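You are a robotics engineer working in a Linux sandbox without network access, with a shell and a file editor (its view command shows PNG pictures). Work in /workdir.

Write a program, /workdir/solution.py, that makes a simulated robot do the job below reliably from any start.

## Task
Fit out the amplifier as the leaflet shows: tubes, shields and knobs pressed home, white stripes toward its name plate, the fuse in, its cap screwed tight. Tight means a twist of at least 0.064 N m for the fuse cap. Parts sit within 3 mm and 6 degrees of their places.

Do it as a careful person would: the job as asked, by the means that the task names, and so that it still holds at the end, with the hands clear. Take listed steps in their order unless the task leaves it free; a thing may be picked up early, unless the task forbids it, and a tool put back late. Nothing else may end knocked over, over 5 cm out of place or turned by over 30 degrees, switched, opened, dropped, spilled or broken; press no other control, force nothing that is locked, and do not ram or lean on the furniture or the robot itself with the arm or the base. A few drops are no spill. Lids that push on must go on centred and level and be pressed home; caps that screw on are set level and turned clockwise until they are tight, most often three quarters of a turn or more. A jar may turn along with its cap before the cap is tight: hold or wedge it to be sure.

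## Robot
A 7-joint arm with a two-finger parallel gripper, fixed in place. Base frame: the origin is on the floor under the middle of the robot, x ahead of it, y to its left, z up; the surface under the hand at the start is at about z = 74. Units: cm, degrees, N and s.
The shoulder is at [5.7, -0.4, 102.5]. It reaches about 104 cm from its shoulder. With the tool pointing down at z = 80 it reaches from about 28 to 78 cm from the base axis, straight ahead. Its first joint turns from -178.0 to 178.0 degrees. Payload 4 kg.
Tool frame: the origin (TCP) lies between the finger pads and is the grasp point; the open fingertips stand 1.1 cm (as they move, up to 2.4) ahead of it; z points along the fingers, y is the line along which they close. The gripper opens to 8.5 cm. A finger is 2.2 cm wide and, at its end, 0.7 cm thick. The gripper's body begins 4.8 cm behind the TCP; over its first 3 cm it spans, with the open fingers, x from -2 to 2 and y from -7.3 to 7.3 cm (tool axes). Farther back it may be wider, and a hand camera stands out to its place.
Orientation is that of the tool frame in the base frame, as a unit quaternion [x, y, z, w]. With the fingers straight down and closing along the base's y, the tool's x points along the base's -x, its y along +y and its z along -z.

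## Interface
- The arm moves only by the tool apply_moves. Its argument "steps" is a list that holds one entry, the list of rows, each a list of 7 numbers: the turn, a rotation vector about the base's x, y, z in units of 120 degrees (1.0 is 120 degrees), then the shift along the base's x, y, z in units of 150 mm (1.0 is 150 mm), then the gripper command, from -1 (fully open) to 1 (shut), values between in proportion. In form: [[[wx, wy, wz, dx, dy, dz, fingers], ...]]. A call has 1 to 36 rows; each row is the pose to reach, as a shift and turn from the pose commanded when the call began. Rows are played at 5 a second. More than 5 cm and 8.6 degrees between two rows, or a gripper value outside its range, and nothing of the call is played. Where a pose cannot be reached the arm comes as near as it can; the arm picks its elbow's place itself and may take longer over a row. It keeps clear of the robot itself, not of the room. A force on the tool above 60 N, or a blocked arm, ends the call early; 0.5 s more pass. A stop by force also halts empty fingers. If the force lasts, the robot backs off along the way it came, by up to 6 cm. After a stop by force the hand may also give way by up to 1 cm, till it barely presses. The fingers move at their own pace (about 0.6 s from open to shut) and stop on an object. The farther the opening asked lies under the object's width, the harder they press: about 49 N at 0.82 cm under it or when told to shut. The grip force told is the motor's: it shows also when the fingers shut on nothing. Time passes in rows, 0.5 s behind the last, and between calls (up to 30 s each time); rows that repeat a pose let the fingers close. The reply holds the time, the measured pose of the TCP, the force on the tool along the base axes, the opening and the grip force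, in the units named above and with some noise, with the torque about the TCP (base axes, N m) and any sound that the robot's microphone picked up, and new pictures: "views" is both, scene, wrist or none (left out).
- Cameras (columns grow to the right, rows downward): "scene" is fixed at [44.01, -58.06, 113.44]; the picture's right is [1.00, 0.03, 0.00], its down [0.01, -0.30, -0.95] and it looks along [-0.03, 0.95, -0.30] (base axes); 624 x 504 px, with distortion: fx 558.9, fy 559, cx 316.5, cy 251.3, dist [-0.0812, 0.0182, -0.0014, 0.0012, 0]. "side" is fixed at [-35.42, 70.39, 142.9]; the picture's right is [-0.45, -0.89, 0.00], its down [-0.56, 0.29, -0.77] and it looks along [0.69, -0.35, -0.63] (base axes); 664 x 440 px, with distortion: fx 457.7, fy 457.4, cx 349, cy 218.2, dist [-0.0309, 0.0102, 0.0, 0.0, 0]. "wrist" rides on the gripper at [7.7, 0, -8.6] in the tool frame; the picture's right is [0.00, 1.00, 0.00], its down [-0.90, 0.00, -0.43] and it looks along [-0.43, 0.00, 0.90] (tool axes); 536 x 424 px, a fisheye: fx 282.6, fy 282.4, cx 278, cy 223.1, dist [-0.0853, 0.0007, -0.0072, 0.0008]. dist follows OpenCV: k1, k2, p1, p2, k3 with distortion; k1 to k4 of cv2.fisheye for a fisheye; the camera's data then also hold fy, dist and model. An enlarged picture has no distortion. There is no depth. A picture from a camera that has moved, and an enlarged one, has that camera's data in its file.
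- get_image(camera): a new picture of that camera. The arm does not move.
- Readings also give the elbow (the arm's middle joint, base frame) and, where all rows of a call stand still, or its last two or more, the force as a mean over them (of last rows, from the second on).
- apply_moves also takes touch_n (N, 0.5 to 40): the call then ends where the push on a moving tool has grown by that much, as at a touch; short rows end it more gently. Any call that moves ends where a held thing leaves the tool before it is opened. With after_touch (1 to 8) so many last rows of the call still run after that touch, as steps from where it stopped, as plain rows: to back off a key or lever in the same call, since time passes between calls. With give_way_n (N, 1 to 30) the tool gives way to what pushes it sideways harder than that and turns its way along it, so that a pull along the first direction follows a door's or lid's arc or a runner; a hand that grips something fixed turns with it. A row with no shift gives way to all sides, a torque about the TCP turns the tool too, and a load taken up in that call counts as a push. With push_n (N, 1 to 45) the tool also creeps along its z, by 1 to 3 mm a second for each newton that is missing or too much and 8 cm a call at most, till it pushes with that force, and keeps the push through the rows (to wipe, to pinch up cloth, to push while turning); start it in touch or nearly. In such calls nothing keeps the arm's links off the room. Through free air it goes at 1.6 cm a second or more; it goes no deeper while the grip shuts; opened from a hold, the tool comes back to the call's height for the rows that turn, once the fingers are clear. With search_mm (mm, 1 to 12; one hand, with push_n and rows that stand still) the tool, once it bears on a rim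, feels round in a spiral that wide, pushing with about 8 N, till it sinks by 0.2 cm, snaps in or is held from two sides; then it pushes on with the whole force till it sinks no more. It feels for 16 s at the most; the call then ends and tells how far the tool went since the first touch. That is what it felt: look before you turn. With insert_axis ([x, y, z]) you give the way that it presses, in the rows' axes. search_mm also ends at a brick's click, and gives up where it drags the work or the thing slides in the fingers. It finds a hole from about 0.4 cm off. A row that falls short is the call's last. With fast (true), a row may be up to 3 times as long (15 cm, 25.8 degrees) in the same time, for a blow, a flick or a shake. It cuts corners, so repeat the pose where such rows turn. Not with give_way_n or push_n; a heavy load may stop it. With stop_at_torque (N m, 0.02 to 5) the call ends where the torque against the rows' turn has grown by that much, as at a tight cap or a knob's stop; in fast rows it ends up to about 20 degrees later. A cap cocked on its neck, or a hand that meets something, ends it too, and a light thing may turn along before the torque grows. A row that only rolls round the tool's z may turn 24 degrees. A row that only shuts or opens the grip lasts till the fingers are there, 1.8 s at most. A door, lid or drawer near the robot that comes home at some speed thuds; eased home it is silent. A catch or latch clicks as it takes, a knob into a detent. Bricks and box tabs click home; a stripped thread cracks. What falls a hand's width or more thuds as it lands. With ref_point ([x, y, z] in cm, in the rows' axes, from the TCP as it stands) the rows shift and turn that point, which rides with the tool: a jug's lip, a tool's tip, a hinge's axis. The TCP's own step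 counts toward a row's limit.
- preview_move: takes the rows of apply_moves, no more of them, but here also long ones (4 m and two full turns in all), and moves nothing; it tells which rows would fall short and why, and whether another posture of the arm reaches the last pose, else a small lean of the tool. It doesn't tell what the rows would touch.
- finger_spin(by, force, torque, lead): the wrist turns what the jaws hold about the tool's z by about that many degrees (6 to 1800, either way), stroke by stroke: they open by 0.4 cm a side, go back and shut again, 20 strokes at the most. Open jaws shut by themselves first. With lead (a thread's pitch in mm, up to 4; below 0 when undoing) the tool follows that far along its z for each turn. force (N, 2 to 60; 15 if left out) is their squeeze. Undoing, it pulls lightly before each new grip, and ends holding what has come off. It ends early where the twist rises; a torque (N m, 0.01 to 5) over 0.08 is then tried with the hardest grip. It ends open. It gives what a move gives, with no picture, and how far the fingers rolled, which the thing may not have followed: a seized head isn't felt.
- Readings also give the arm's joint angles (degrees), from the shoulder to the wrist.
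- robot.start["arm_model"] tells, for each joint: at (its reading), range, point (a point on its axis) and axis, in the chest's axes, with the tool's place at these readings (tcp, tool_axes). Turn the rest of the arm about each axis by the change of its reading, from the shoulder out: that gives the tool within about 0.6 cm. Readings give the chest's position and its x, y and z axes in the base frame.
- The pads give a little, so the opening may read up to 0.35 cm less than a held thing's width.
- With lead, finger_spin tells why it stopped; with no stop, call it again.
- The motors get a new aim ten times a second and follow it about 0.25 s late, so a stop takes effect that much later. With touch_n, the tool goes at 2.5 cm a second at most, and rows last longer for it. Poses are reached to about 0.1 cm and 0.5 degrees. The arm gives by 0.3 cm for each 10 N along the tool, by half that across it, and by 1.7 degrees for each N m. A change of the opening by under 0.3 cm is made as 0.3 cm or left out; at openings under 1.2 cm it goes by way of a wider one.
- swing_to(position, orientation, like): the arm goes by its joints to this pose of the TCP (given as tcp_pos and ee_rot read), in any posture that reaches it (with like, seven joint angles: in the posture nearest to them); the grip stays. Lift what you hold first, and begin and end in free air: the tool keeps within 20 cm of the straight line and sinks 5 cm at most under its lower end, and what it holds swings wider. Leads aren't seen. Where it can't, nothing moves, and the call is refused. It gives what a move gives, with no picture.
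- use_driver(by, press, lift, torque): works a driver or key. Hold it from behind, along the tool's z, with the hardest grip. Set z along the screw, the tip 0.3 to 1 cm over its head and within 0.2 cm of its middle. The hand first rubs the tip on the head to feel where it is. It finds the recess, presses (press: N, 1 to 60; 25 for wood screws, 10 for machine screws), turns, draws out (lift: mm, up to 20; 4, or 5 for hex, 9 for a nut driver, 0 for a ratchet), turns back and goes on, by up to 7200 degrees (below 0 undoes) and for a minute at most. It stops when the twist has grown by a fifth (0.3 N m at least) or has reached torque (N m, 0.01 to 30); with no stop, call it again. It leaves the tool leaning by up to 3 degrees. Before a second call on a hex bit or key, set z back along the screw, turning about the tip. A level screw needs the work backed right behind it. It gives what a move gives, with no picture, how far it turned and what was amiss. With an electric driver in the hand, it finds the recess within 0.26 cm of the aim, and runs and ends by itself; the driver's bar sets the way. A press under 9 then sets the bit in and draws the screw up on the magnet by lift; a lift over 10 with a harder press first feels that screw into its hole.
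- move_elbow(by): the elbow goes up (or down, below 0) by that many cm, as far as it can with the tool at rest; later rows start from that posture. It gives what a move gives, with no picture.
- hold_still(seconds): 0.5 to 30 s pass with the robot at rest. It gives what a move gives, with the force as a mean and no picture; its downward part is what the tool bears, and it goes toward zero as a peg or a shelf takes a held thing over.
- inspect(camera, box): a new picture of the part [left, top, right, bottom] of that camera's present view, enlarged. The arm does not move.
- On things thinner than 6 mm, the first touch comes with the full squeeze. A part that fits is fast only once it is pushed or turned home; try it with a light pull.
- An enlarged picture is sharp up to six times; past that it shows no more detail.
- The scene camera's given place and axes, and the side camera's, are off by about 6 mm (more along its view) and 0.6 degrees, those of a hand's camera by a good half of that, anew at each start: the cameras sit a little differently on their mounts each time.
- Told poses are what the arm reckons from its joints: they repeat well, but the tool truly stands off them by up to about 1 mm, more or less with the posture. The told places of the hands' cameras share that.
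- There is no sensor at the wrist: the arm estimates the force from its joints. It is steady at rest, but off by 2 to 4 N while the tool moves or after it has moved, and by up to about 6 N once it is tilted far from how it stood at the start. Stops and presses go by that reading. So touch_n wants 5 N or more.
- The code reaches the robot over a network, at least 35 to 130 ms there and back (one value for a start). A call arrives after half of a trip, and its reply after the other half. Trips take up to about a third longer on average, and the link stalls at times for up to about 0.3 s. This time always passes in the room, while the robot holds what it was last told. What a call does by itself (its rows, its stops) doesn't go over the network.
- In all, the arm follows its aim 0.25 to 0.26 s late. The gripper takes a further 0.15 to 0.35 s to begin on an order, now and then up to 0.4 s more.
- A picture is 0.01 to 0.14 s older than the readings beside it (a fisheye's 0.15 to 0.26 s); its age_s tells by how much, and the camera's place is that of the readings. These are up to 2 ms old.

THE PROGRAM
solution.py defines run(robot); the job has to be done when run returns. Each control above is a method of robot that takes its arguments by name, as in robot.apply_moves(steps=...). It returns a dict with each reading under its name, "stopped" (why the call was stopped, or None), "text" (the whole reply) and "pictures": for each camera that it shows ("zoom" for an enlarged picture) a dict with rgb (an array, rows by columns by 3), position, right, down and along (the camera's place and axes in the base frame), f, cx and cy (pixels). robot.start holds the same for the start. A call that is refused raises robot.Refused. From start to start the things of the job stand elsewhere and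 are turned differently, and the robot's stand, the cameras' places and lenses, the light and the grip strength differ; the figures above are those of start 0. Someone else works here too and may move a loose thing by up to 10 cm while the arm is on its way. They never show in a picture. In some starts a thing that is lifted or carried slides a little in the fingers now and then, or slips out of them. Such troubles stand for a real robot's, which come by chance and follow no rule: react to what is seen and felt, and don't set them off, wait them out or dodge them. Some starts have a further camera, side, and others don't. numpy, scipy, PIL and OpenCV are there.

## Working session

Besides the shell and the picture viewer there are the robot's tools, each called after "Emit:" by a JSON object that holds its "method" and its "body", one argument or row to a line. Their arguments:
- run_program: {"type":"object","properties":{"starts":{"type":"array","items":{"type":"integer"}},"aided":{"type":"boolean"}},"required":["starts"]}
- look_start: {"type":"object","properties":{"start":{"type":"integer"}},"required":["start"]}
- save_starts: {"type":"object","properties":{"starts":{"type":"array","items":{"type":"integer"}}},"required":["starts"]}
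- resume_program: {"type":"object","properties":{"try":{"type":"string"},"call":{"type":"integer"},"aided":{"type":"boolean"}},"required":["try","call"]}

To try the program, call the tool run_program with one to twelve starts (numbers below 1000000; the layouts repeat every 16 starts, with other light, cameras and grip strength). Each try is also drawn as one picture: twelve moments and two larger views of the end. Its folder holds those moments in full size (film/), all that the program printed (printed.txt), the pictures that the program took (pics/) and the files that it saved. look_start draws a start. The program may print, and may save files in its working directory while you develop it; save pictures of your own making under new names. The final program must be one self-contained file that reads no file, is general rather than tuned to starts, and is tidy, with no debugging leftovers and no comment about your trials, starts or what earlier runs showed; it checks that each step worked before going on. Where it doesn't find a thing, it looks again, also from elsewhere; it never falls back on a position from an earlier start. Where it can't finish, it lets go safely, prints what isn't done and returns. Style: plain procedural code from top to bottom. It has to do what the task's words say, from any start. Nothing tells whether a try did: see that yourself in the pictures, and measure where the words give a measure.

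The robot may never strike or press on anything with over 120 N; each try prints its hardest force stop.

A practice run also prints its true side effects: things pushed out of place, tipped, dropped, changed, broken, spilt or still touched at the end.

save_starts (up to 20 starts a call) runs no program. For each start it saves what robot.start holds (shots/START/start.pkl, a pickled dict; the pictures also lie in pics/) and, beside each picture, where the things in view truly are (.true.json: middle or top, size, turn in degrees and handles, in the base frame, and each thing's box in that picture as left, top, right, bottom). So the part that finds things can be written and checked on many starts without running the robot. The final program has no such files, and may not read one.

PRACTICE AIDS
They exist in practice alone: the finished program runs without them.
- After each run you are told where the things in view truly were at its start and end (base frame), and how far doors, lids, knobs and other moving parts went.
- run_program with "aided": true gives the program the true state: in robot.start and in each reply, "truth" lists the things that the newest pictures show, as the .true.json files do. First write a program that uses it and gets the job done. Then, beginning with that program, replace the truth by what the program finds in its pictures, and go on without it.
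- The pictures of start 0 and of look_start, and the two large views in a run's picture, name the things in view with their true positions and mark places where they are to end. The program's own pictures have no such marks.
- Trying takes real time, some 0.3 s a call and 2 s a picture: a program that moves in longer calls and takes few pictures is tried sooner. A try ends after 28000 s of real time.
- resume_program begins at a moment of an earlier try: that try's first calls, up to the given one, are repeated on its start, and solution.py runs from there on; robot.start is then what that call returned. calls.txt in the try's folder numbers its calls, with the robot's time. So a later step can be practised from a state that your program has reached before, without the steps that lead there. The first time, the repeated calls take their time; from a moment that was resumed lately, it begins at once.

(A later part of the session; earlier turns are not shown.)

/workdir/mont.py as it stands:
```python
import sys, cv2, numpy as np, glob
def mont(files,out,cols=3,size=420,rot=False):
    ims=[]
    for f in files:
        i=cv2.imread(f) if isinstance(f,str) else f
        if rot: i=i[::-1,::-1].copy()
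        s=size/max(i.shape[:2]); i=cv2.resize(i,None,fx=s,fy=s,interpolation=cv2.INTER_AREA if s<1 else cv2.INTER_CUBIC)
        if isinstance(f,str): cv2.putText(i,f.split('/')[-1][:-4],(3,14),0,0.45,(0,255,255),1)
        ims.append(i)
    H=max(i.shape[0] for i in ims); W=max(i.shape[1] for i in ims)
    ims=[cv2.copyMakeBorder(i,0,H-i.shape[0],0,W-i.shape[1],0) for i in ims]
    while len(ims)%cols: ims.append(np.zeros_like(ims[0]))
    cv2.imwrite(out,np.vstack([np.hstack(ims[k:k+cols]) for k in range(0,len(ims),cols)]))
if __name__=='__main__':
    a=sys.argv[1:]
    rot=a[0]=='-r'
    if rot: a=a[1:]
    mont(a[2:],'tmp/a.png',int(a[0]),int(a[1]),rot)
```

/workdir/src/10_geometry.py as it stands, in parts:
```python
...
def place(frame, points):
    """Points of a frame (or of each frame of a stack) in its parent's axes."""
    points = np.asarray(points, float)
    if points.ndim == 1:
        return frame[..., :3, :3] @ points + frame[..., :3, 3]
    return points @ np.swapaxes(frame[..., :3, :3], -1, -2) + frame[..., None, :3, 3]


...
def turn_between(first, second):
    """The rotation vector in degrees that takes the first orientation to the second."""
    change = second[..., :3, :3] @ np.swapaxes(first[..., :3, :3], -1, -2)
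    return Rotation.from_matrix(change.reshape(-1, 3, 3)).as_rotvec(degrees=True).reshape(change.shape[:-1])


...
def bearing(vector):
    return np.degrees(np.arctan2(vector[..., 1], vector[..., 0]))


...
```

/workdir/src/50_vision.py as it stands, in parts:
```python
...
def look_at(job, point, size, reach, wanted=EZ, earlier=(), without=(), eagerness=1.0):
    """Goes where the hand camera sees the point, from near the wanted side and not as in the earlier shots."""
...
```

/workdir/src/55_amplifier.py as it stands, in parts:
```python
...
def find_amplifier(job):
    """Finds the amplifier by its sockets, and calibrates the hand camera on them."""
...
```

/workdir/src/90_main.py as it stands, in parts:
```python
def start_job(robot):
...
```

```bash
cd /workdir && cat src/50_vision.py src/55_amplifier.py src/90_main.py build.sh
```

```text
# ---------------------------------------------------------------- pictures

def read_picture(job, picture):
    """A picture of the hand camera with its told pose and its edge field."""
    rgb = picture["rgb"].astype(np.float32)
    tone = cv2.GaussianBlur(np.sqrt(rgb + 8), (0, 0), 0.9)
    across, down = (cv2.Sobel(tone, cv2.CV_32F, *order, scale=1 / 8) for order in ((1, 0), (0, 1)))
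    power = np.sum(across ** 2 + down ** 2, axis=2)
    faint = max(3.0 * np.sqrt(np.percentile(power, 35)), 0.07)
    field = np.dstack([np.sum(across ** 2 - down ** 2, axis=2), 2 * np.sum(across * down, axis=2)])
    axes = Rotation.from_matrix(np.array([picture[name] for name in ("right", "down", "along")]).T).as_matrix()
    return SimpleNamespace(rgb=rgb, tone=tone, faint=faint, fields={0: field / (power + faint ** 2)[..., None]},
                           told=pose(axes, picture["position"]), opening=job.reading["finger_gap"],
                           focus=np.array([picture["f"], picture.get("fy", picture["f"])]),
                           centre=np.array([picture["cx"], picture["cy"]]), fisheye=picture.get("dist"))


def camera_pose(job, shot):
    return shot.told @ job.camera_error


def shot_tool(shot):
    """Where the tool stood when the picture was taken."""
    return shot.told @ inverse(CAMERA_MOUNT)


def project(shot, points):
    """Pixels of points given in the camera's axes."""
    if shot.fisheye is None:
        return points[..., :2] / np.maximum(points[..., 2:], 0.1) * shot.focus + shot.centre
    slant = np.arctan2(np.linalg.norm(points[..., :2], axis=-1), points[..., 2])
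    bent = slant * np.polyval([*shot.fisheye[::-1], 1], slant ** 2)
    return unit(points[..., :2]) * bent[..., None] * shot.focus + shot.centre


def sample(image, pixels):
    """The image's values at these pixels (any array of them); zero outside it."""
    flat = np.ascontiguousarray(pixels, np.float32).reshape(-1, 2)
    padded = np.zeros((len(flat) // 1024 + 1, 1024, 2), np.float32)
    padded.reshape(-1, 2)[:len(flat)] = flat
    values = cv2.remap(image, padded, None, cv2.INTER_LINEAR)
    return values.reshape((-1,) + image.shape[2:])[:len(flat)].reshape(pixels.shape[:-1] + image.shape[2:])


def in_picture(shot, pixels):
    return np.all((pixels > 3) & (pixels < np.array(shot.rgb.shape[1::-1]) - 4), axis=-1)


def snap(job, point, size):
    """An enlarged picture of the hand camera that shows a ball of this radius round the point."""
    local = place(inverse(job.aim @ CAMERA_MOUNT @ job.camera_error), point)
    rim = local + size * unit(np.cross(local, ring(np.arange(0, 360, 45))))
    pixels = project(job.lens, rim)
    middle, half = (pixels.max(0) + pixels.min(0)) / 2, np.maximum(np.ptp(pixels, axis=0) / 2, 42)
    limit = np.array(job.lens.rgb.shape[1::-1])
    corners = np.concatenate([np.clip(middle - half, 0, limit - 40), np.clip(middle + half, 40, limit)])
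    reply = job.robot.inspect(camera="wrist", box=[int(round(value)) for value in corners])
    return read_picture(job, reply["pictures"]["zoom"])


def view_candidates(job, point, reach):
    """Tool poses that have the point in the free part of the hand camera's view, and the ways to their cameras."""
    outward = bearing(point - place(job.chest, job.arm["point"][1]))
    leans = np.vstack([[0, 0], grid(outward + np.arange(0, 360, 60), [16, 32])])
    tools = (turn(ring(leans[:, 0] + 90), -leans[:, 1])[:, None]
             @ turn(EZ, outward + 180 + np.arange(-150, 151, 30)) @ FINGERS_DOWN).reshape(-1, 4, 4)
    tools = np.concatenate([tools, pose(job.aim[:3, :3])[None]])
    sights = unit(np.array([[0, -0.1, 1], [0, -0.45, 1], [-0.38, -0.25, 1], [0.38, -0.25, 1]]))
    tools, sights = np.repeat(tools, len(sights), axis=0), np.tile(sights, (len(tools), 1))
    cameras = tools @ CAMERA_MOUNT
    ways = -(cameras[:, :3, :3] @ sights[..., None])[..., 0]
    return shift(point + reach * ways - cameras[:, :3, 3]) @ tools, ways


def look_at(job, point, size, reach, wanted=EZ, earlier=(), without=(), eagerness=1.0):
    """Goes where the hand camera sees the point, from near the wanted side and not as in the earlier shots."""
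    tools, ways = view_candidates(job, point, reach)
    joints, cost = postures(job, tools)
    cost = cost + eagerness * angle(ways, wanted) / 20 + np.abs(joints - job.reading["joint angles"]).max(axis=1) / 70
    for shot in earlier:
        cost += np.maximum(34 - angle(ways, shot.told[:3, 3] - point), 0) / 4
    things, screens = obstacles(job), obstacles(job, without)
    probes = point + np.vstack([[0, 0, 0.3], ring(np.arange(0, 360, 60)) * min(0.4 * size, 1.5) + 0.3 * EZ])
    order = np.argsort(cost)[:min(np.isfinite(cost).sum(), 200)]
    cost[order] += [6 * out_of_sight(screens, probes, point + reach * way).mean() for way in ways[order]]
    for index in order[np.argsort(cost[order])]:
        if hand_clearance(job, tools[index:index + 1], job.reading["finger_gap"], things)[0] > 2.0:
            travel(job, tools[index])
            return snap(job, point, size)
    if reach > 40:
        raise Trouble("no place to look from")
    return look_at(job, point, size, reach + 6, wanted, earlier, without, eagerness)


# ---------------------------------------------------------------- fitting outlines to pictures

def self_hidden(shape, points, eye):
    """Which points the shape's own opaque pieces hide from the eye, all in the shape's frame."""
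    foot, head, lower, upper = shape.opaque.T[:, :, None]
    rays = eye - points
    ends = (np.stack([foot + 0.01, head - 0.01]) - points[:, 2]) / (rays[:, 2] + 1e-9)
    enter, leave = np.maximum(ends.min(axis=0), 0), np.minimum(ends.max(axis=0), 1)
    closest = -np.sum(points[:, :2] * rays[:, :2], axis=1) / (np.sum(rays[:, :2] ** 2, axis=1) + 1e-9)
    spots = points + np.stack([enter, leave, np.clip(closest, enter, leave)])[..., None] * rays
    radius = lower + (upper - lower) * (spots[..., 2] - foot) / (head - foot)
    return np.any((enter < leave) & (np.hypot(spots[..., 0], spots[..., 1]) < radius - 0.02), axis=(0, 1))


def round_outline(shape, eye, spacing):
    """Points on the edges that a round shape shows to the eye, and the edges' directions there."""
    points, directions = [], []
    for height, radius in shape.rims:
        spokes = ring(np.linspace(0, 360, int(2 * np.pi * radius / spacing) + 4, endpoint=False))
        points.append(spokes * radius + height * EZ)
        directions.append(spokes[:, [1, 0, 2]] * [-1, 1, 0])
    for foot, head, lower, upper in shape.sides:
        taper = (upper - lower) / (head - foot)
        cosine = (lower + taper * (eye[2] - foot)) / max(np.hypot(eye[0], eye[1]), 1e-6)
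        if abs(cosine) < 1:
            count = int((head - foot) * np.hypot(*unit(eye - foot * EZ)[:2]) / spacing) + 1
            heights = foot + (np.arange(count)[:, None] + 0.5) / count * (head - foot)
            for spoke in ring(bearing(eye) + np.degrees(np.arccos(cosine)) * np.array([-1, 1])):
                points.append(spoke * (lower + taper * (heights - foot)) + heights * EZ)
                directions.append(np.tile(unit(spoke * taper + EZ), (count, 1)))
    points, directions = np.vstack(points), np.vstack(directions)
    shown = ~self_hidden(shape, points, eye)
    return points[shown], directions[shown]


def polygon_outline(corners, spacing):
    """Points along the sides of a closed polygon, and the sides' directions."""
    points, directions = [], []
    for start, end in zip(corners, np.roll(corners, -1, axis=0)):
        count = int(np.linalg.norm(end - start) / spacing) + 1
        points.append(start + (np.arange(count)[:, None] + 0.5) / count * (end - start))
        directions.append(np.tile(unit(end - start), (count, 1)))
    return np.vstack(points), np.vstack(directions)


def in_view(job, shot, points, screens):
    """Which points of the room lie in the picture, hidden neither by the screens nor by the fingers."""
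    camera = camera_pose(job, shot)
    shown = in_picture(shot, project(shot, place(inverse(camera), points)))
    if shown.any():
        fingers = hand_boxes(shot.opening, shot_tool(shot))[:9]
        fingers = [(frame, half + 0.1, is_round) for frame, half, is_round in fingers]
        shown[shown] = ~out_of_sight([*screens, *fingers], points[shown], camera[:3, 3])
    return shown


def drawn(shot, points, directions):
    """Pixels and edge normals of outline points given in the camera's axes."""
    pixels = project(shot, points)
    along = unit(project(shot, points + 0.01 * directions) - pixels)
    return pixels, along[..., ::-1] * [1, -1]


def edge_match(shot, pixels, normals, blur=0):
    """From -1 to 1 for each pixel: how clearly an edge with that normal passes within about blur pixels."""
    if blur not in shot.fields:
        shot.fields[blur] = cv2.GaussianBlur(shot.fields[0], (0, 0), blur)
    field = sample(shot.fields[blur], pixels)
    return field[..., 0] * (normals[..., 0] ** 2 - normals[..., 1] ** 2) + field[..., 1] * 2 * normals.prod(axis=-1)


def nearest_edges(shot, pixels, normals, width):
    """How far along each normal the most likely edge lies, within width pixels, and how clear it is."""
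    steps = np.arange(-width - 1, width + 2)
    lines = pixels[:, None] + steps[:, None] * normals[:, None]
    sideways = 1.5 * normals[:, None, ::-1] * [1, -1]
    profile = sum(sample(shot.tone, lines + side * sideways) for side in (-1, 0, 1)) / 3
    slope = np.linalg.norm(profile[:, 2:] - profile[:, :-2], axis=2) / 2
    before, here, after = slope[:, :-2], slope[:, 1:-1], slope[:, 2:]
    clear = here ** 2 / (here ** 2 + shot.faint ** 2) * (here >= before) * (here >= after)
    clear *= in_picture(shot, lines[:, :1]) & in_picture(shot, lines[:, -1:])
    best = (np.arange(len(pixels)), np.argmax(clear * here ** 0.3 * np.exp(-(steps[2:-2] / width) ** 2), axis=1))
    between_pixels = 0.5 * (before - after)[best] / np.minimum((before + after - 2 * here)[best], -1e-6)
    return steps[2:-2][best[1]] + np.clip(between_pixels, -1, 1), clear[best]


def fit_outline(shots, outline, placing, spread, reaches):
    """Finds the values that lay a model's outline on the pictures' edges.

    placing(values) gives the model's pose in each shot's camera, outline(shot, pose) its visible edge points;
    spread is how far each value is expected to stray from zero, reaches how far to seek edges, round by round.
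    """
    spread = np.asarray(spread, float)
    values = np.zeros(len(spread))
    for reach in reaches:
        frames = placing(values)
        nudged = np.array([placing(values + 0.001 * row) for row in np.eye(len(spread))])
        slopes, gaps, weights = [], [], []
        for index, (shot, frame) in enumerate(zip(shots, frames)):
            points, directions = outline(shot, frame)
            if len(points) < 5:
                continue
            seen = place(frame, points)
            scale = shot.focus[0] / np.median(seen[:, 2])
            pixels, normals = drawn(shot, seen, directions @ frame[:3, :3].T)
            offsets, clear = nearest_edges(shot, pixels, normals, max(3, int(reach * scale)))
            moved = project(shot, place(nudged[:, index], points)) - pixels
            slopes.append(np.sum(moved * normals, axis=2).T / 0.001 / scale)
            gaps.append(offsets / scale)
            weights.append(clear)
        if not slopes:
            break
        slopes, gaps, weights = np.vstack(slopes), np.concatenate(gaps), np.concatenate(weights)
        step = np.zeros(len(spread))
        for tolerance in reach * np.array([1.0, 0.6, 0.4, 0.3, 0.25]):
            trust = weights / (1 + ((gaps - slopes @ step) / tolerance) ** 2) ** 2 / (0.03 + 0.5 * reach) ** 2
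            step = np.linalg.solve(slopes.T @ (trust[:, None] * slopes) + np.diag(spread ** -2),
                                   slopes.T @ (trust * gaps) - values / spread ** 2)
        values = values + step
    return values


def outline_matches(shots, outline, frames):
    """The edge match of each visible outline point, for the model at these poses in the shots' cameras."""
    matches = [np.zeros(0)]
    for shot, frame in zip(shots, frames):
        points, directions = outline(shot, frame)
        if len(points):
            matches.append(edge_match(shot, *drawn(shot, place(frame, points), directions @ frame[:3, :3].T)))
    return np.concatenate(matches)


def visible_outline(job, edges, screens):
    """An outline for fit_outline from edges(eye), without what is hidden or outside the picture."""
    def outline(shot, frame):
        points, directions = edges(inverse(frame)[:3, 3])
        shown = in_view(job, shot, place(camera_pose(job, shot) @ frame, points), screens)
        return points[shown], directions[shown]
    return outline


def in_cameras(job, shots, frame):
    return np.array([inverse(camera_pose(job, shot)) @ frame for shot in shots])


# ---------------------------------------------------------------- finding the amplifier

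def socket_edges(eye):
    """The outer rims of the six sockets' tops, in the amplifier's frame."""
    spokes = ring(np.arange(0, 360, 10))
    points = [spot + spokes * shape.radius for shape, spot in FITTINGS[:6]]
    return np.vstack(points), np.tile(np.cross(EZ, spokes), (6, 1))


def guess_amplifier(job, shot):
    """The likeliest poses of the amplifier in one wide picture, from the pattern of its sockets."""
    cell, count = 0.25, 400
    origin = shot.told[:3, 3] * [1, 1, 0] - cell * count / 2 * np.array([1, 1, 0])
    cells = origin + np.pad(grid(np.arange(count), np.arange(count)) * cell, ((0, 0), (0, 1)))
    to_camera = inverse(camera_pose(job, shot))
    roundness = {}
    for shape, spot in FITTINGS[0], FITTINGS[3]:
        total = 0
        for radius in shape.radius, shape.rims[:, 1].min():
            for spoke in ring(np.arange(0, 360, 30)):
                pixels, normals = drawn(shot, place(to_camera, cells + spoke * radius + spot[2] * EZ),
                                        to_camera[:3, :3] @ np.cross(EZ, spoke))
                total = total + edge_match(shot, pixels, normals, blur=0.7)
        roundness[shape.radius] = cv2.dilate(np.sqrt(np.maximum(total, 0)).reshape(count, count), np.ones((2, 2)))
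    guesses = []
    for heading in range(0, 360, 3):
        total = sum(np.roll(roundness[shape.radius], -np.round(place(turn(EZ, heading), spot)[:2] / cell).astype(int),
                            axis=(0, 1)) for shape, spot in FITTINGS[:6])
        guesses.append((total.max(), shift(cells[np.argmax(total)]) @ turn(EZ, heading)))
    return [frame for _, frame in sorted(guesses, key=lambda guess: -guess[0])[:4]]


def fit_amplifier(job, shots, frame, reaches, screens=()):
    """The amplifier's pose near the given one that suits the shots, and how well its sockets match there."""
    def placed(values):
        return frame @ twist([values[0], values[1], values[2], 0, 0, values[3]])

    outline = visible_outline(job, socket_edges, screens)
    frame = placed(fit_outline(shots, outline, lambda values: in_cameras(job, shots, placed(values)), [1, 1, 0.5, 3], reaches))
    matches = outline_matches(shots, outline, in_cameras(job, shots, frame))
    return frame, matches.sum() / max(len(matches), 100 * len(shots))


def calibrate(job, shots):
    """Fits how the hand camera truly sits, together with the amplifier's pose; tells how well the sockets match."""
    amp = job.amp.copy()
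    amp[2, 3] = 0

    def placing(values):
        job.camera_error = twist(values[:6])
        job.amp = amp @ twist([values[6], values[7], values[8], 0, 0, values[9]])
        return in_cameras(job, shots, job.amp)

    outline = visible_outline(job, socket_edges, [])
    values = fit_outline(shots, outline, placing, [0.4, 0.4, 0.5, 0.5, 0.5, 0.5, 1, 1, 0.03, 2],
                         [0.7, 0.6, 0.5, 0.35, 0.25, 0.15, 0.1, 0.08, 0.06])
    return outline_matches(shots, outline, placing(values)).mean()


def wide_views(job):
    """Wide pictures from where the hand stands, then from high above the table, all round the robot's front."""
    yield read_picture(job, job.robot.get_image(camera="wrist")["pictures"]["wrist"])
    shoulder = place(job.chest, job.arm["point"][1])
    here = bearing(job.aim[:3, 3] - shoulder)
    for heading in sorted(range(-90, 91, 30), key=lambda heading: abs(heading - here)):
        travel(job, shift(shoulder * [1, 1, 0] + 42 * ring(heading) + 108 * EZ) @ turn(EZ, heading + 180)
               @ turn(EY, 20) @ FINGERS_DOWN)
        yield read_picture(job, job.robot.get_image(camera="wrist")["pictures"]["wrist"])


def find_amplifier(job):
    """Finds the amplifier by its sockets, and calibrates the hand camera on them."""
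    for shot in wide_views(job):
        frame, match = max((fit_amplifier(job, [shot], guess, [0.6, 0.4, 0.3]) for guess in guess_amplifier(job, shot)),
                           key=lambda result: result[1])
        if match < 0.35:
            continue
        sockets = place(frame, [0, 2, 81.3])
        overview = look_at(job, sockets, 13, 36)
        frame, match = max((fit_amplifier(job, [overview], guess, [0.6, 0.4, 0.2]) for guess in guess_amplifier(job, overview)),
                           key=lambda result: result[1])
        if match < 0.45:
            continue
        unknown, job.amp, sockets = job.bystanders, frame, place(frame, [0, 2, 81.3])
        job.bystanders = [box(frame, (-80, 80), (20, 80), (0, 102)), box(frame, (-80, -19), (-40, 20), (0, 88)),
                          box(frame, (19, 80), (-40, 20), (0, 88))]
        outward = bearing(sockets - place(job.chest, job.arm["point"][1]))
        side = 1 if job.reading["joint angles"][6] > 0 else -1
        shots = [overview]
        for heading, height, reach in ((125, 45, 25), (70, 75, 22), (0, 55, 26), (-70, 45, 23), (-125, 70, 30)):
            way = ring(outward + side * heading) + np.tan(np.radians(height)) * EZ
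            shots.append(look_at(job, sockets, 9, reach, way, eagerness=4))
        if calibrate(job, shots) > 0.45:
            return
        job.amp, job.bystanders, job.camera_error = None, unknown, np.eye(4)
    raise Trouble("the amplifier was not found")


def start_job(robot):
    start = robot.start
    job = SimpleNamespace(robot=robot, arm={name: np.array(value, float) for name, value in start["arm_model"].items()},
                          chest=pose(np.array(start["chest axes"]).T, start["chest position"]), opening=FULL_OPENING,
                          camera_error=np.eye(4), amp=None, parts=[], held=None, in_hand=None,
                          bystanders=[box(np.eye(4), (-200, 200), (-200, 200), (0, 100.5))])
    note(job, start)
    job.lens = read_picture(job, start["pictures"]["wrist"])
    return job


#!/bin/bash
# build.sh [extra dev files]  -> solution.py
cd /workdir; cat src/*.py "$@" > solution.py; python3 -m py_compile solution.py
```

View /workdir/start0/pics/000_scene.png

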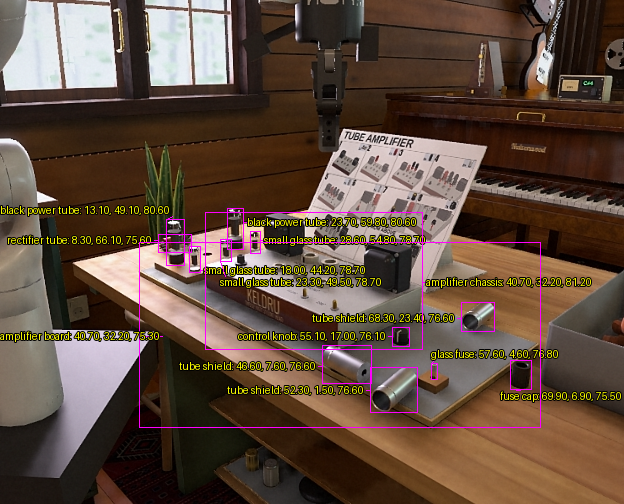

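View /workdir/start0/pics/000_wrist.png

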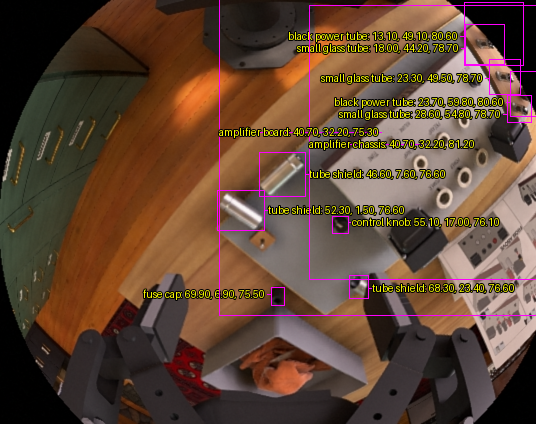

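```bash
cd /workdir && cat tmp/lay.py && python3 tmp/lay.py | head -220; ls shots/3 shots/3/pics; cat shots/3/pics/*wrist.true.json | head -c 1500
```

```text
import json, numpy as np, pickle,os
for i in range(12,16):
    th={}
    L=[]
    for c in ['scene','side','wrist']:
        for t in json.load(open(f'shots/{i}/pics/000_{c}.true.json'))['things']:
            k=(t['name'],tuple(t['centre']))
            th[k]=t
    d=pickle.load(open(f'shots/{i}/start.pkl','rb'))
    b=[t for t in th.values() if t['name'] in('amplifier chassis','amplifier board')]
    if not b: print(i,'none',th.keys()); continue
    b=b[0]
    print('== start',i,'tcp',d['tcp_pos'],b['name'],b['centre'],b['yaw'],b['size'])
    a=np.radians(b['yaw']);R=np.array([[np.cos(a),np.sin(a)],[-np.sin(a),np.cos(a)]])
    for t in sorted(th.values(),key=lambda t:t['name']):
        p=R@(np.array(t['centre'][:2])-b['centre'][:2])
        if t['name'] in('amplifier chassis','amplifier board'): continue
        if 'tilt' not in t: print(t); continue
        if t['tilt']==0 and ('glass' in t['name']): continue
        print('  %-18s (%6.1f %6.1f) z %5.1f yaw %4.0f tilt %3d  r=%.0f'%(t['name'],p[0],p[1],t['centre'][2]-75.2,(t['yaw']-b['yaw']+180)%360-180,t['tilt'],np.hypot(*t['centre'][:2])))
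== start 12 tcp [47.11, -27.14, 104.46] amplifier chassis [46.5, 9.0, 81.2] -90.0 [34.0, 20.0, 12.0]
  black power tube   ( -27.9  -13.4) z   1.6 yaw  101 tilt  90  r=50
  black power tube   ( -31.5    7.5) z   5.4 yaw    0 tilt   0  r=68
  control knob       (  25.6   -5.5) z   0.9 yaw  -95 tilt   0  r=44
  control knob       (   3.6   16.1) z  -0.3 yaw  -11 tilt   0  r=63
  fuse cap           (  34.6  -13.0) z   1.1 yaw   61 tilt  90  r=42
{'name': 'orange t-shirt', 'centre': [65.6, -43.5, 77.6], 'corners': [[77.3, -38.7, 75.2], [69.0, -33.6, 74.6], [55.6, -50.6, 74.8], [60.5, -53.6, 74.8]], 'top_z': 85.5, 'own_corners': [[66.0, -51.4, 74.5], [65.2, -44.2, 74.5], [75.4, -38.6, 74.5], [57.9, -49.0, 74.5]], 'lies_open': 0.2, 'neck': [67.9, -35.1, 74.9], 'box': [122, 210, 239, 321]}
  rectifier tube     ( -39.4    3.1) z   0.4 yaw  150 tilt  90  r=69
  shirt basket       (  52.8   20.0) z   3.3 yaw   90 tilt   0  r=80
  tube shield        (  25.7  -13.1) z   1.4 yaw  -93 tilt  90  r=37
  tube shield        (  32.4   -2.1) z   1.4 yaw   71 tilt  90  r=50
  tube shield        (  25.4   17.6) z   0.2 yaw   92 tilt  90  r=66
== start 13 tcp [27.38, 25.84, 113.09] amplifier chassis [40.6, 39.3, 81.2] -45.0 [34.0, 20.0, 12.0]
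  black power tube   ( -29.4  -13.4) z   1.6 yaw  -89 tilt  90  r=52
  black power tube   ( -31.4    7.5) z   5.4 yaw    0 tilt   0  r=71
  control knob       (  20.9   -8.8) z   0.9 yaw  114 tilt   0  r=52
  control knob       (   3.5   15.5) z   0.3 yaw   89 tilt  33  r=72
  fuse cap           (  48.4  -10.5) z   0.0 yaw -179 tilt  90  r=67
  rectifier tube     ( -38.3    7.2) z   0.4 yaw -174 tilt  90  r=74
  tube shield        (  10.1  -13.2) z   1.4 yaw  128 tilt  91  r=45
  tube shield        (  -0.4  -12.8) z   1.4 yaw   90 tilt  90  r=44
  tube shield        (  10.7   18.9) z   0.2 yaw  -89 tilt  90  r=76
14 none dict_keys([('glass fuse', (54.1, 15.2, 76.8)), ('rectifier tube', (11.6, 80.5, 75.6)), ('black power tube', (-4.8, 65.9, 75.6)), ('black power tube', (20.1, 70.4, 80.6)), ('small glass tube', (14.5, 54.8, 78.7)), ('tube shield', (52.9, 10.3, 76.6)), ('small glass tube', (19.8, 60.1, 78.7)), ('tube shield', (56.7, 25.8, 76.6)), ('small glass tube', (25.1, 65.4, 78.7)), ('tube shield', (65.3, 33.2, 76.6)), ('control knob', (36.3, 24.7, 76.1)), ('control knob', (59.2, 40.3, 76.1)), ('fuse cap', (48.0, 25.2, 76.3))])
== start 15 tcp [16.54, 42.9, 107.91] amplifier chassis [30.0, 42.8, 81.2] -45.0 [34.0, 20.0, 12.0]
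  black power tube   ( -35.3  -15.1) z   1.3 yaw -157 tilt  76  r=57
  black power tube   ( -31.5    7.6) z   5.4 yaw    0 tilt   0  r=72
  control knob       (  25.9   -7.8) z   0.9 yaw  -16 tilt   0  r=47
  control knob       (  27.9   18.2) z  -0.3 yaw  -76 tilt   0  r=72
  fuse cap           (  38.0  -11.4) z   0.3 yaw   10 tilt 180  r=49
  rectifier tube     ( -40.8    8.4) z   0.4 yaw  156 tilt  90  r=78
  tube shield        (  17.5  -13.4) z   1.4 yaw  146 tilt  91  r=39
  tube shield        (  24.7  -15.0) z   1.2 yaw  -42 tilt 108  r=40
  tube shield        (  24.3   10.3) z   1.4 yaw  -98 tilt  90  r=64
shots/3:
pics
start.pkl

shots/3/pics:
000_scene.json
000_scene.png
000_scene.true.json
000_side.json
000_side.png
000_side.true.json
000_wrist.json
000_wrist.png
000_wrist.true.json
{"time_s": 0.0, "things": [{"name": "glass fuse", "centre": [47.0, 15.2, 76.8], "size": [0.6, 0.6, 3.2], "yaw": -45.0, "tilt": 0, "foot_top_z": [75.2, 78.4]}, {"name": "rectifier tube", "centre": [4.5, 75.1, 75.6], "size": [3.2, 3.1, 8.1], "yaw": -114.0, "tilt": 90, "foot_top_z": [74.0, 77.1], "box": [438, 148, 473, 198]}, {"name": "black power tube", "centre": [6.5, 48.5, 76.8], "size": [3.2, 3.1, 9.9], "yaw": -120.0, "tilt": 90, "foot_top_z": [75.2, 78.3], "box": [275, 146, 325, 212]}, {"name": "black power tube", "centre": [13.1, 70.4, 80.6], "size": [3.2, 3.1, 9.9], "yaw": -45.0, "tilt": 0, "foot_top_z": [75.6, 85.5], "box": [421, 214, 459, 257]}, {"name": "small glass tube", "centre": [7.4, 54.8, 78.7], "size": [2.1, 2.0, 5.6], "yaw": -45.0, "tilt": 0, "foot_top_z": [75.9, 81.5], "box": [337, 178, 359, 204]}, {"name": "tube shield", "centre": [26.0, 28.6, 76.6], "size": [2.9, 2.9, 6.4], "yaw": 30.0, "tilt": 90, "foot_top_z": [74.7, 78.6], "box": [183, 273, 201, 295]}, {"name":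 "small glass tube", "centre": [12.7, 60.1, 78.7], "size": [2.1, 2.0, 5.6], "yaw": -45.0, "tilt": 0, "foot_top_z": [75.9, 81.5], "box": [368, 215, 390, 241]}, {"name": "tube shield", "centre": [44.4, 10.4, 76.6], "size": [2.9, 2.9, 6.4], "yaw": 136.0, "tilt": 91, "foot_top_z": [74.8, 78.4]}, {"name": "small glass tube", "centre": [18.0, 65.4, 78.7], "size": [2.1, 2.0, 5.6], "yaw": -45.0, "tilt": 0, "foot_top_z": [75.9, 81.5], "box": [392, 244, 414, 271]}, {"name": "tube shield", "centre": [54.5, 34.
```

```bash
cd /workdir && mkdir -p dev && cat > dev/common.py <<'EOF'
import pickle, time


def keep(name, job, shots, **more):
    slim = [SimpleNamespace(rgb=s.rgb.astype(np.uint8), told=s.told, opening=s.opening, focus=s.focus, centre=s.centre, fisheye=s.fisheye) for s in shots]
    pickle.dump(dict(shots=slim, amp=job.amp, camera_error=job.camera_error, arm=job.arm, chest=job.chest, **more), open(name, "wb"))


EOF
cat > dev/survey.py <<'EOF'
def run(robot):
    job = start_job(robot)
    t0 = time.process_time()
    find_amplifier(job)
    print("amp", job.amp[:3, 3].round(2), round(bearing(job.amp[:3, 0]), 2), "cam", job.camera_error[:3, 3].round(2), turn_between(np.eye(4), job.camera_error).round(2), "t", job.reading["t"], "cpu", round(time.process_time() - t0))
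    spots = [(x, -11) for x in (-44, -22, 0, 22, 44)] + [(x, 12) for x in (44, 22, 0, -22, -44)]
    shots = [look_at(job, place(job.amp, [x, y, 76]), 16, 37, eagerness=2) for x, y in spots]
    wide = [look_at(job, place(job.amp, p), 26, 45) for p in ([0, 30, 87], [52, 20, 80])]
    keep("survey.pkl", job, shots + wide)
    print("t", job.reading["t"], "cpu", round(time.process_time() - t0))
EOF
./build.sh dev/common.py dev/survey.py
```

```text
(no output)
```

Emit:
{"method": "run_program", "body": {
  "starts": [0,1]
}}

```text
start 0: the program ran to its end; ended at 57 s after 37 calls; force stops 0; side effects: none; picture: runs/008_start0/film.png
truly, at the start (base frame, cm): glass fuse middle [57.6, 4.6, 76.8], turned -45.0 degrees; rectifier tube middle [8.3, 66.1, 75.6], turned 136.0 degrees; black power tube middle [13.1, 49.1, 80.6], turned -45.0 degrees; black power tube middle [23.7, 59.8, 80.6], turned -45.0 degrees; small glass tube middle [18.0, 44.2, 78.7], turned -45.0 degrees; tube shield middle [46.6, 7.6, 76.6], turned -136.0 degrees; small glass tube middle [23.3, 49.5, 78.7], turned -45.0 degrees; tube shield middle [52.3, 1.5, 76.6], turned -40.0 degrees; small glass tube middle [28.6, 54.8, 78.7], turned -45.0 degrees; tube shield middle [68.3, 23.4, 76.6], turned 139.0 degrees; control knob middle [55.1, 17.0, 76.1], turned -36.0 degrees; control knob middle [70.4, 28.3, 74.9], turned 139.0 degrees; fuse cap middle [69.9, 6.9, 75.5], turned -49.0 degrees; amplifier chassis middle [40.7, 32.2, 81.2], turned -45.0 degrees; amplifier board middle [40.7, 32.2, 75.3], turned -45.0 degrees
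truly, at the end (base frame, cm): glass fuse middle [57.6, 4.6, 76.8], turned -45.0 degrees; rectifier tube middle [8.3, 66.1, 75.6], turned 136.0 degrees; black power tube middle [13.1, 49.1, 80.6], turned -45.0 degrees; black power tube middle [23.7, 59.8, 80.6], turned -45.0 degrees; small glass tube middle [18.0, 44.2, 78.7], turned -45.0 degrees; tube shield middle [46.6, 7.6, 76.6], turned -136.0 degrees; small glass tube middle [23.3, 49.5, 78.7], turned -45.0 degrees; tube shield middle [52.3, 1.5, 76.6], turned -40.0 degrees; small glass tube middle [28.6, 54.8, 78.7], turned -45.0 degrees; tube shield middle [68.3, 23.4, 76.6], turned 139.0 degrees; control knob middle [55.1, 17.0, 76.1], turned -36.0 degrees; control knob middle [70.4, 28.3, 74.9], turned 139.0 degrees; fuse cap middle [69.9, 6.9, 75.5], turned -49.0 degrees; orange t-shirt middle [91.3, 8.5, 77.6], its own corners (two of the hem, then the upper outer ends) [[97.2, 3.3, 74.5], [91.5, 7.8, 74.5], [94.7, 19.0, 74.5], [89.7, -0.8, 74.5]], the middle of its top edge [86.9, 16.1, 74.9], 20% lying open; shirt basket middle [92.1, 9.0, 78.5], turned 45.0 degrees
amp [40.62 31.9   0.  ] -44.67 cam [ 0.36 -0.11 -0.17] [ 0.09 -0.3  -0.28] t 22.6 cpu 5
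t 57.2 cpu 7

start 1: the program ran to its end; ended at 55 s after 37 calls; force stops 0; side effects: none; picture: runs/008_start1/film.png
truly, at the start (base frame, cm): glass fuse middle [47.0, 15.2, 76.8], turned -45.0 degrees; rectifier tube middle [0.6, 77.2, 75.6], turned -42.0 degrees; black power tube middle [2.5, 59.8, 80.6], turned -45.0 degrees; black power tube middle [13.1, 70.4, 80.6], turned -45.0 degrees; small glass tube middle [7.4, 54.8, 78.7], turned -45.0 degrees; tube shield middle [43.3, 23.0, 76.6], turned -180.0 degrees; small glass tube middle [12.7, 60.1, 78.7], turned -45.0 degrees; tube shield middle [51.3, 25.1, 76.6], turned 104.0 degrees; small glass tube middle [18.0, 65.4, 78.7], turned -45.0 degrees; tube shield middle [50.8, 44.5, 75.4], turned 140.0 degrees; control knob middle [42.6, 14.7, 76.1], turned 41.0 degrees; control knob middle [57.3, 31.1, 76.1], turned 139.0 degrees; fuse cap middle [46.7, 6.7, 75.7], turned -43.0 degrees; amplifier chassis middle [30.0, 42.8, 81.2], turned -45.0 degrees; amplifier board middle [30.0, 42.8, 75.3], turned -45.0 degrees
truly, at the end (base frame, cm): glass fuse middle [47.0, 15.2, 76.8], turned -45.0 degrees; rectifier tube middle [0.6, 77.2, 75.6], turned -42.0 degrees; black power tube middle [2.5, 59.8, 80.6], turned -45.0 degrees; black power tube middle [13.1, 70.4, 80.6], turned -45.0 degrees; small glass tube middle [7.4, 54.8, 78.7], turned -45.0 degrees; tube shield middle [43.3, 23.0, 76.6], turned -180.0 degrees; small glass tube middle [12.7, 60.1, 78.7], turned -45.0 degrees; tube shield middle [51.3, 25.1, 76.6], turned 104.0 degrees; small glass tube middle [18.0, 65.4, 78.7], turned -45.0 degrees; tube shield middle [50.8, 44.5, 75.4], turned 140.0 degrees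; control knob middle [42.6, 14.7, 76.1], turned 41.0 degrees; control knob middle [57.3, 31.1, 76.1], turned 139.0 degrees; fuse cap middle [46.7, 6.7, 75.7], turned -43.0 degrees; orange t-shirt middle [80.6, 19.2, 77.6], its own corners (two of the hem, then the upper outer ends) [[86.6, 13.9, 74.5], [80.9, 18.4, 74.5], [84.1, 29.6, 74.5], [79.1, 9.9, 74.5]], the middle of its top edge [76.3, 26.7, 74.9], 20% lying open; shirt basket middle [81.5, 19.6, 78.5], turned 45.0 degrees
amp [3.010e+01 4.285e+01 3.000e-02] -45.42 cam [0.26 0.25 0.47] [ 0.15 -0.57  0.19] t 19.0 cpu 5
t 54.8 cpu 7
```

```bash
cd /workdir; ls runs/008_start0 runs/008_start0/pics | head -70; cat runs/008_start0/calls.txt | cut -c1-150; python3 mont.py 6 330 $(ls runs/008_start0/pics/*zoom.png)
```

```text
runs/008_start0:
calls.txt
film
film.png
pics
printed.txt
solution.py
survey.pkl

runs/008_start0/pics:
000_scene.json
000_scene.png
000_side.json
000_side.png
000_wrist.json
000_wrist.png
001_wrist.json
001_wrist.png
004_zoom.json
004_zoom.png
006_zoom.json
006_zoom.png
009_zoom.json
009_zoom.png
012_zoom.json
012_zoom.png
014_zoom.json
014_zoom.png
016_zoom.json
016_zoom.png
019_zoom.json
019_zoom.png
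021_zoom.json
021_zoom.png
023_zoom.json
023_zoom.png
026_zoom.json
026_zoom.png
028_zoom.json
028_zoom.png
031_zoom.json
031_zoom.png
033_zoom.json
033_zoom.png
035_zoom.json
035_zoom.png
038_zoom.json
038_zoom.png
040_zoom.json
040_zoom.png
043_zoom.json
043_zoom.png
045_zoom.json
045_zoom.png
1 0.1 s get_image
2 6.5 s swing_to
3 6.5 s inspect
4 10.6 s swing_to
5 10.7 s inspect
6 13.4 s swing_to
7 13.5 s inspect
8 18.8 s swing_to
9 18.9 s inspect
10 20.8 s apply_moves
11 20.9 s inspect
12 22.6 s apply_moves
13 22.6 s inspect
14 26.3 s swing_to
15 26.3 s inspect
16 28.4 s apply_moves
17 28.5 s inspect
18 30.7 s apply_moves
19 30.8 s inspect
20 33.6 s swing_to
21 33.6 s inspect
22 36.3 s apply_moves
23 36.5 s inspect
24 39.6 s apply_moves
25 39.6 s inspect
26 41.7 s apply_moves
27 41.8 s inspect
28 44.5 s apply_moves
29 44.5 s inspect
30 46.4 s apply_moves
31 46.5 s inspect
32 48.6 s apply_moves
33 48.7 s inspect
34 52.9 s apply_moves
35 53.0 s inspect
36 57.2 s apply_moves
37 57.2 s inspect
```

View /workdir/tmp/a.png

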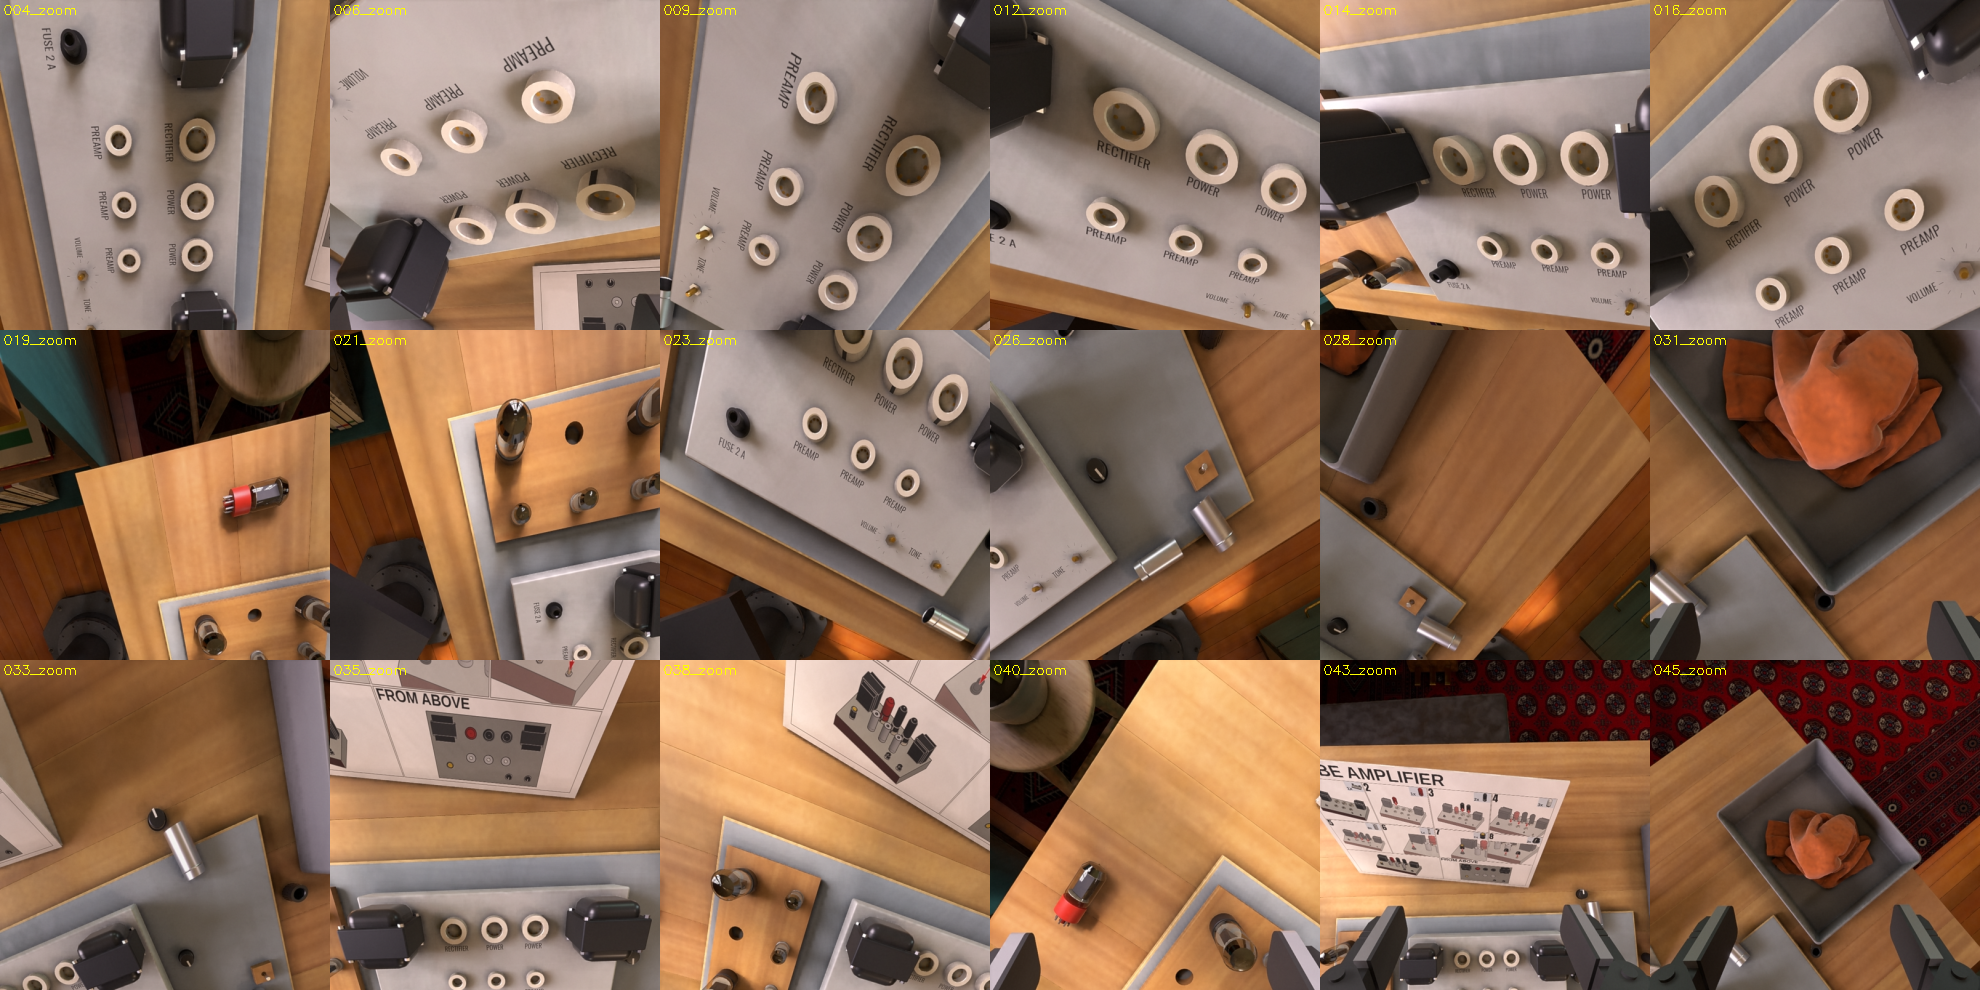

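```bash
cd /workdir && cat runs/008_start0/pics/006_zoom.json; echo; head -40 tmp/meas.py; cat tmp/t1.py
```

```text
{"position": [23.03, 34.6, 97.18], "right": [-0.1451, 0.9541, -0.262], "down": [0.5505, 0.2979, 0.7799], "along": [0.8221, -0.0311, -0.5684], "f": 673.8, "cx": 267.8, "cy": 350.4, "age_s": 0.213}
import cv2, json, glob, numpy as np, pickle
from types import SimpleNamespace
from scipy.spatial.transform import Rotation
from scipy.optimize import least_squares
exec(open('/workdir/src/10_geometry.py').read())
np.set_printoptions(precision=3,suppress=True,linewidth=200)
def load(f):
    c=json.load(open(f[:-4]+'.json')); im=cv2.imread(f)
    return SimpleNamespace(name=f,bgr=im,tone=cv2.GaussianBlur(np.sqrt(im.astype('f4')+8),(0,0),0.8),told=pose(Rotation.from_matrix(np.array([c['right'],c['down'],c['along']]).T).as_matrix(),c['position']),f=c['f'],c=np.array([c['cx'],c['cy']]))
A=[load(f) for f in sorted(glob.glob('/workdir/runs/006_start0/pics/*zoom.png'))]
B=[load(f) for f in sorted(glob.glob('/workdir/runs/007_start0/pics/*zoom.png'))]
def proj(s,M,P):
    d=place(M,P); return s.f*d[:,:2]/d[:,2:]+s.c
def edges(s,M,P,T,w):
    u=proj(s,M,P); t=unit(proj(s,M,P+0.01*T)-u); n=np.c_[t[:,1],-t[:,0]]
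    k=np.arange(-w-1,w+2)
    prof=0
    for a in (-1.5,0,1.5):
        q=(u[:,None]+k[None,:,None]*n[:,None]+a*t[:,None]).astype('f4')
        prof=prof+cv2.remap(s.tone,q[...,0],q[...,1],cv2.INTER_LINEAR,borderMode=cv2.BORDER_REPLICATE)/3
    g=np.linalg.norm(prof[:,2:]-prof[:,:-2],axis=2)
    i=np.argmax((g*np.exp(-0.5*(k[1:-1]/w)**2))[:,1:-1],1)+1; r=np.arange(len(P))
    a,b,c=g[r,i-1],g[r,i],g[r,i+1]
    off=k[1:-1][i]+np.clip(0.5*(a-c)/np.minimum(a-2*b+c,-1e-6),-1,1)
    ok=(b>0.3)&(b>=a)&(b>=c)&(u.min(1)>3)&(u.max(1)<532)
    return u+off[:,None]*n,n,ok
def circ(x,y,z,r,n=48):
    e=ring(np.arange(n)*360/n); return e*r+[x,y,z], np.cross(EZ,e)
def solve(shots,model,x0,ws,verbose=True,prior=None):
    """model(x,k,shot)->(M,P,T,use)"""
    x=np.array(x0,float)
    for w in ws:
        obs=[]
        for k,s in enumerate(shots):
            M,P,T,use=model(x,k,s); q,n,ok=edges(s,M,P,T,max(3,int(w*s.f/20))); obs.append((q,n,ok&use))
        def res(x,sep=False):
            o=[]
            for k,s in enumerate(shots):
                M,P,T,use=model(x,k,s); q,n,ok=obs[k]; o.append((((proj(s,M,P)-q)*n).sum(1)*22/s.f)[ok])
            if sep: return o
import sys,pickle,json,time; sys.path.insert(0,'/workdir')
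from solution import *
np.set_printoptions(precision=2,suppress=True,linewidth=200)
for i in range(16):
    s=pickle.load(open(f'/workdir/shots/{i}/start.pkl','rb'))
    job=start_job(SimpleNamespace(start=s)); shot=job.lens; t=time.time()
    R=[fit_amplifier(job,[shot],g,[0.6,0.4,0.3]) for g in guess_amplifier(job,shot)]
    print(i,[(f[:3,3].round(1).tolist(),round(bearing(f[:3,0])),round(m,2)) for f,m in R[:3]],round(time.time()-t,1),round(shot.faint,2))
```

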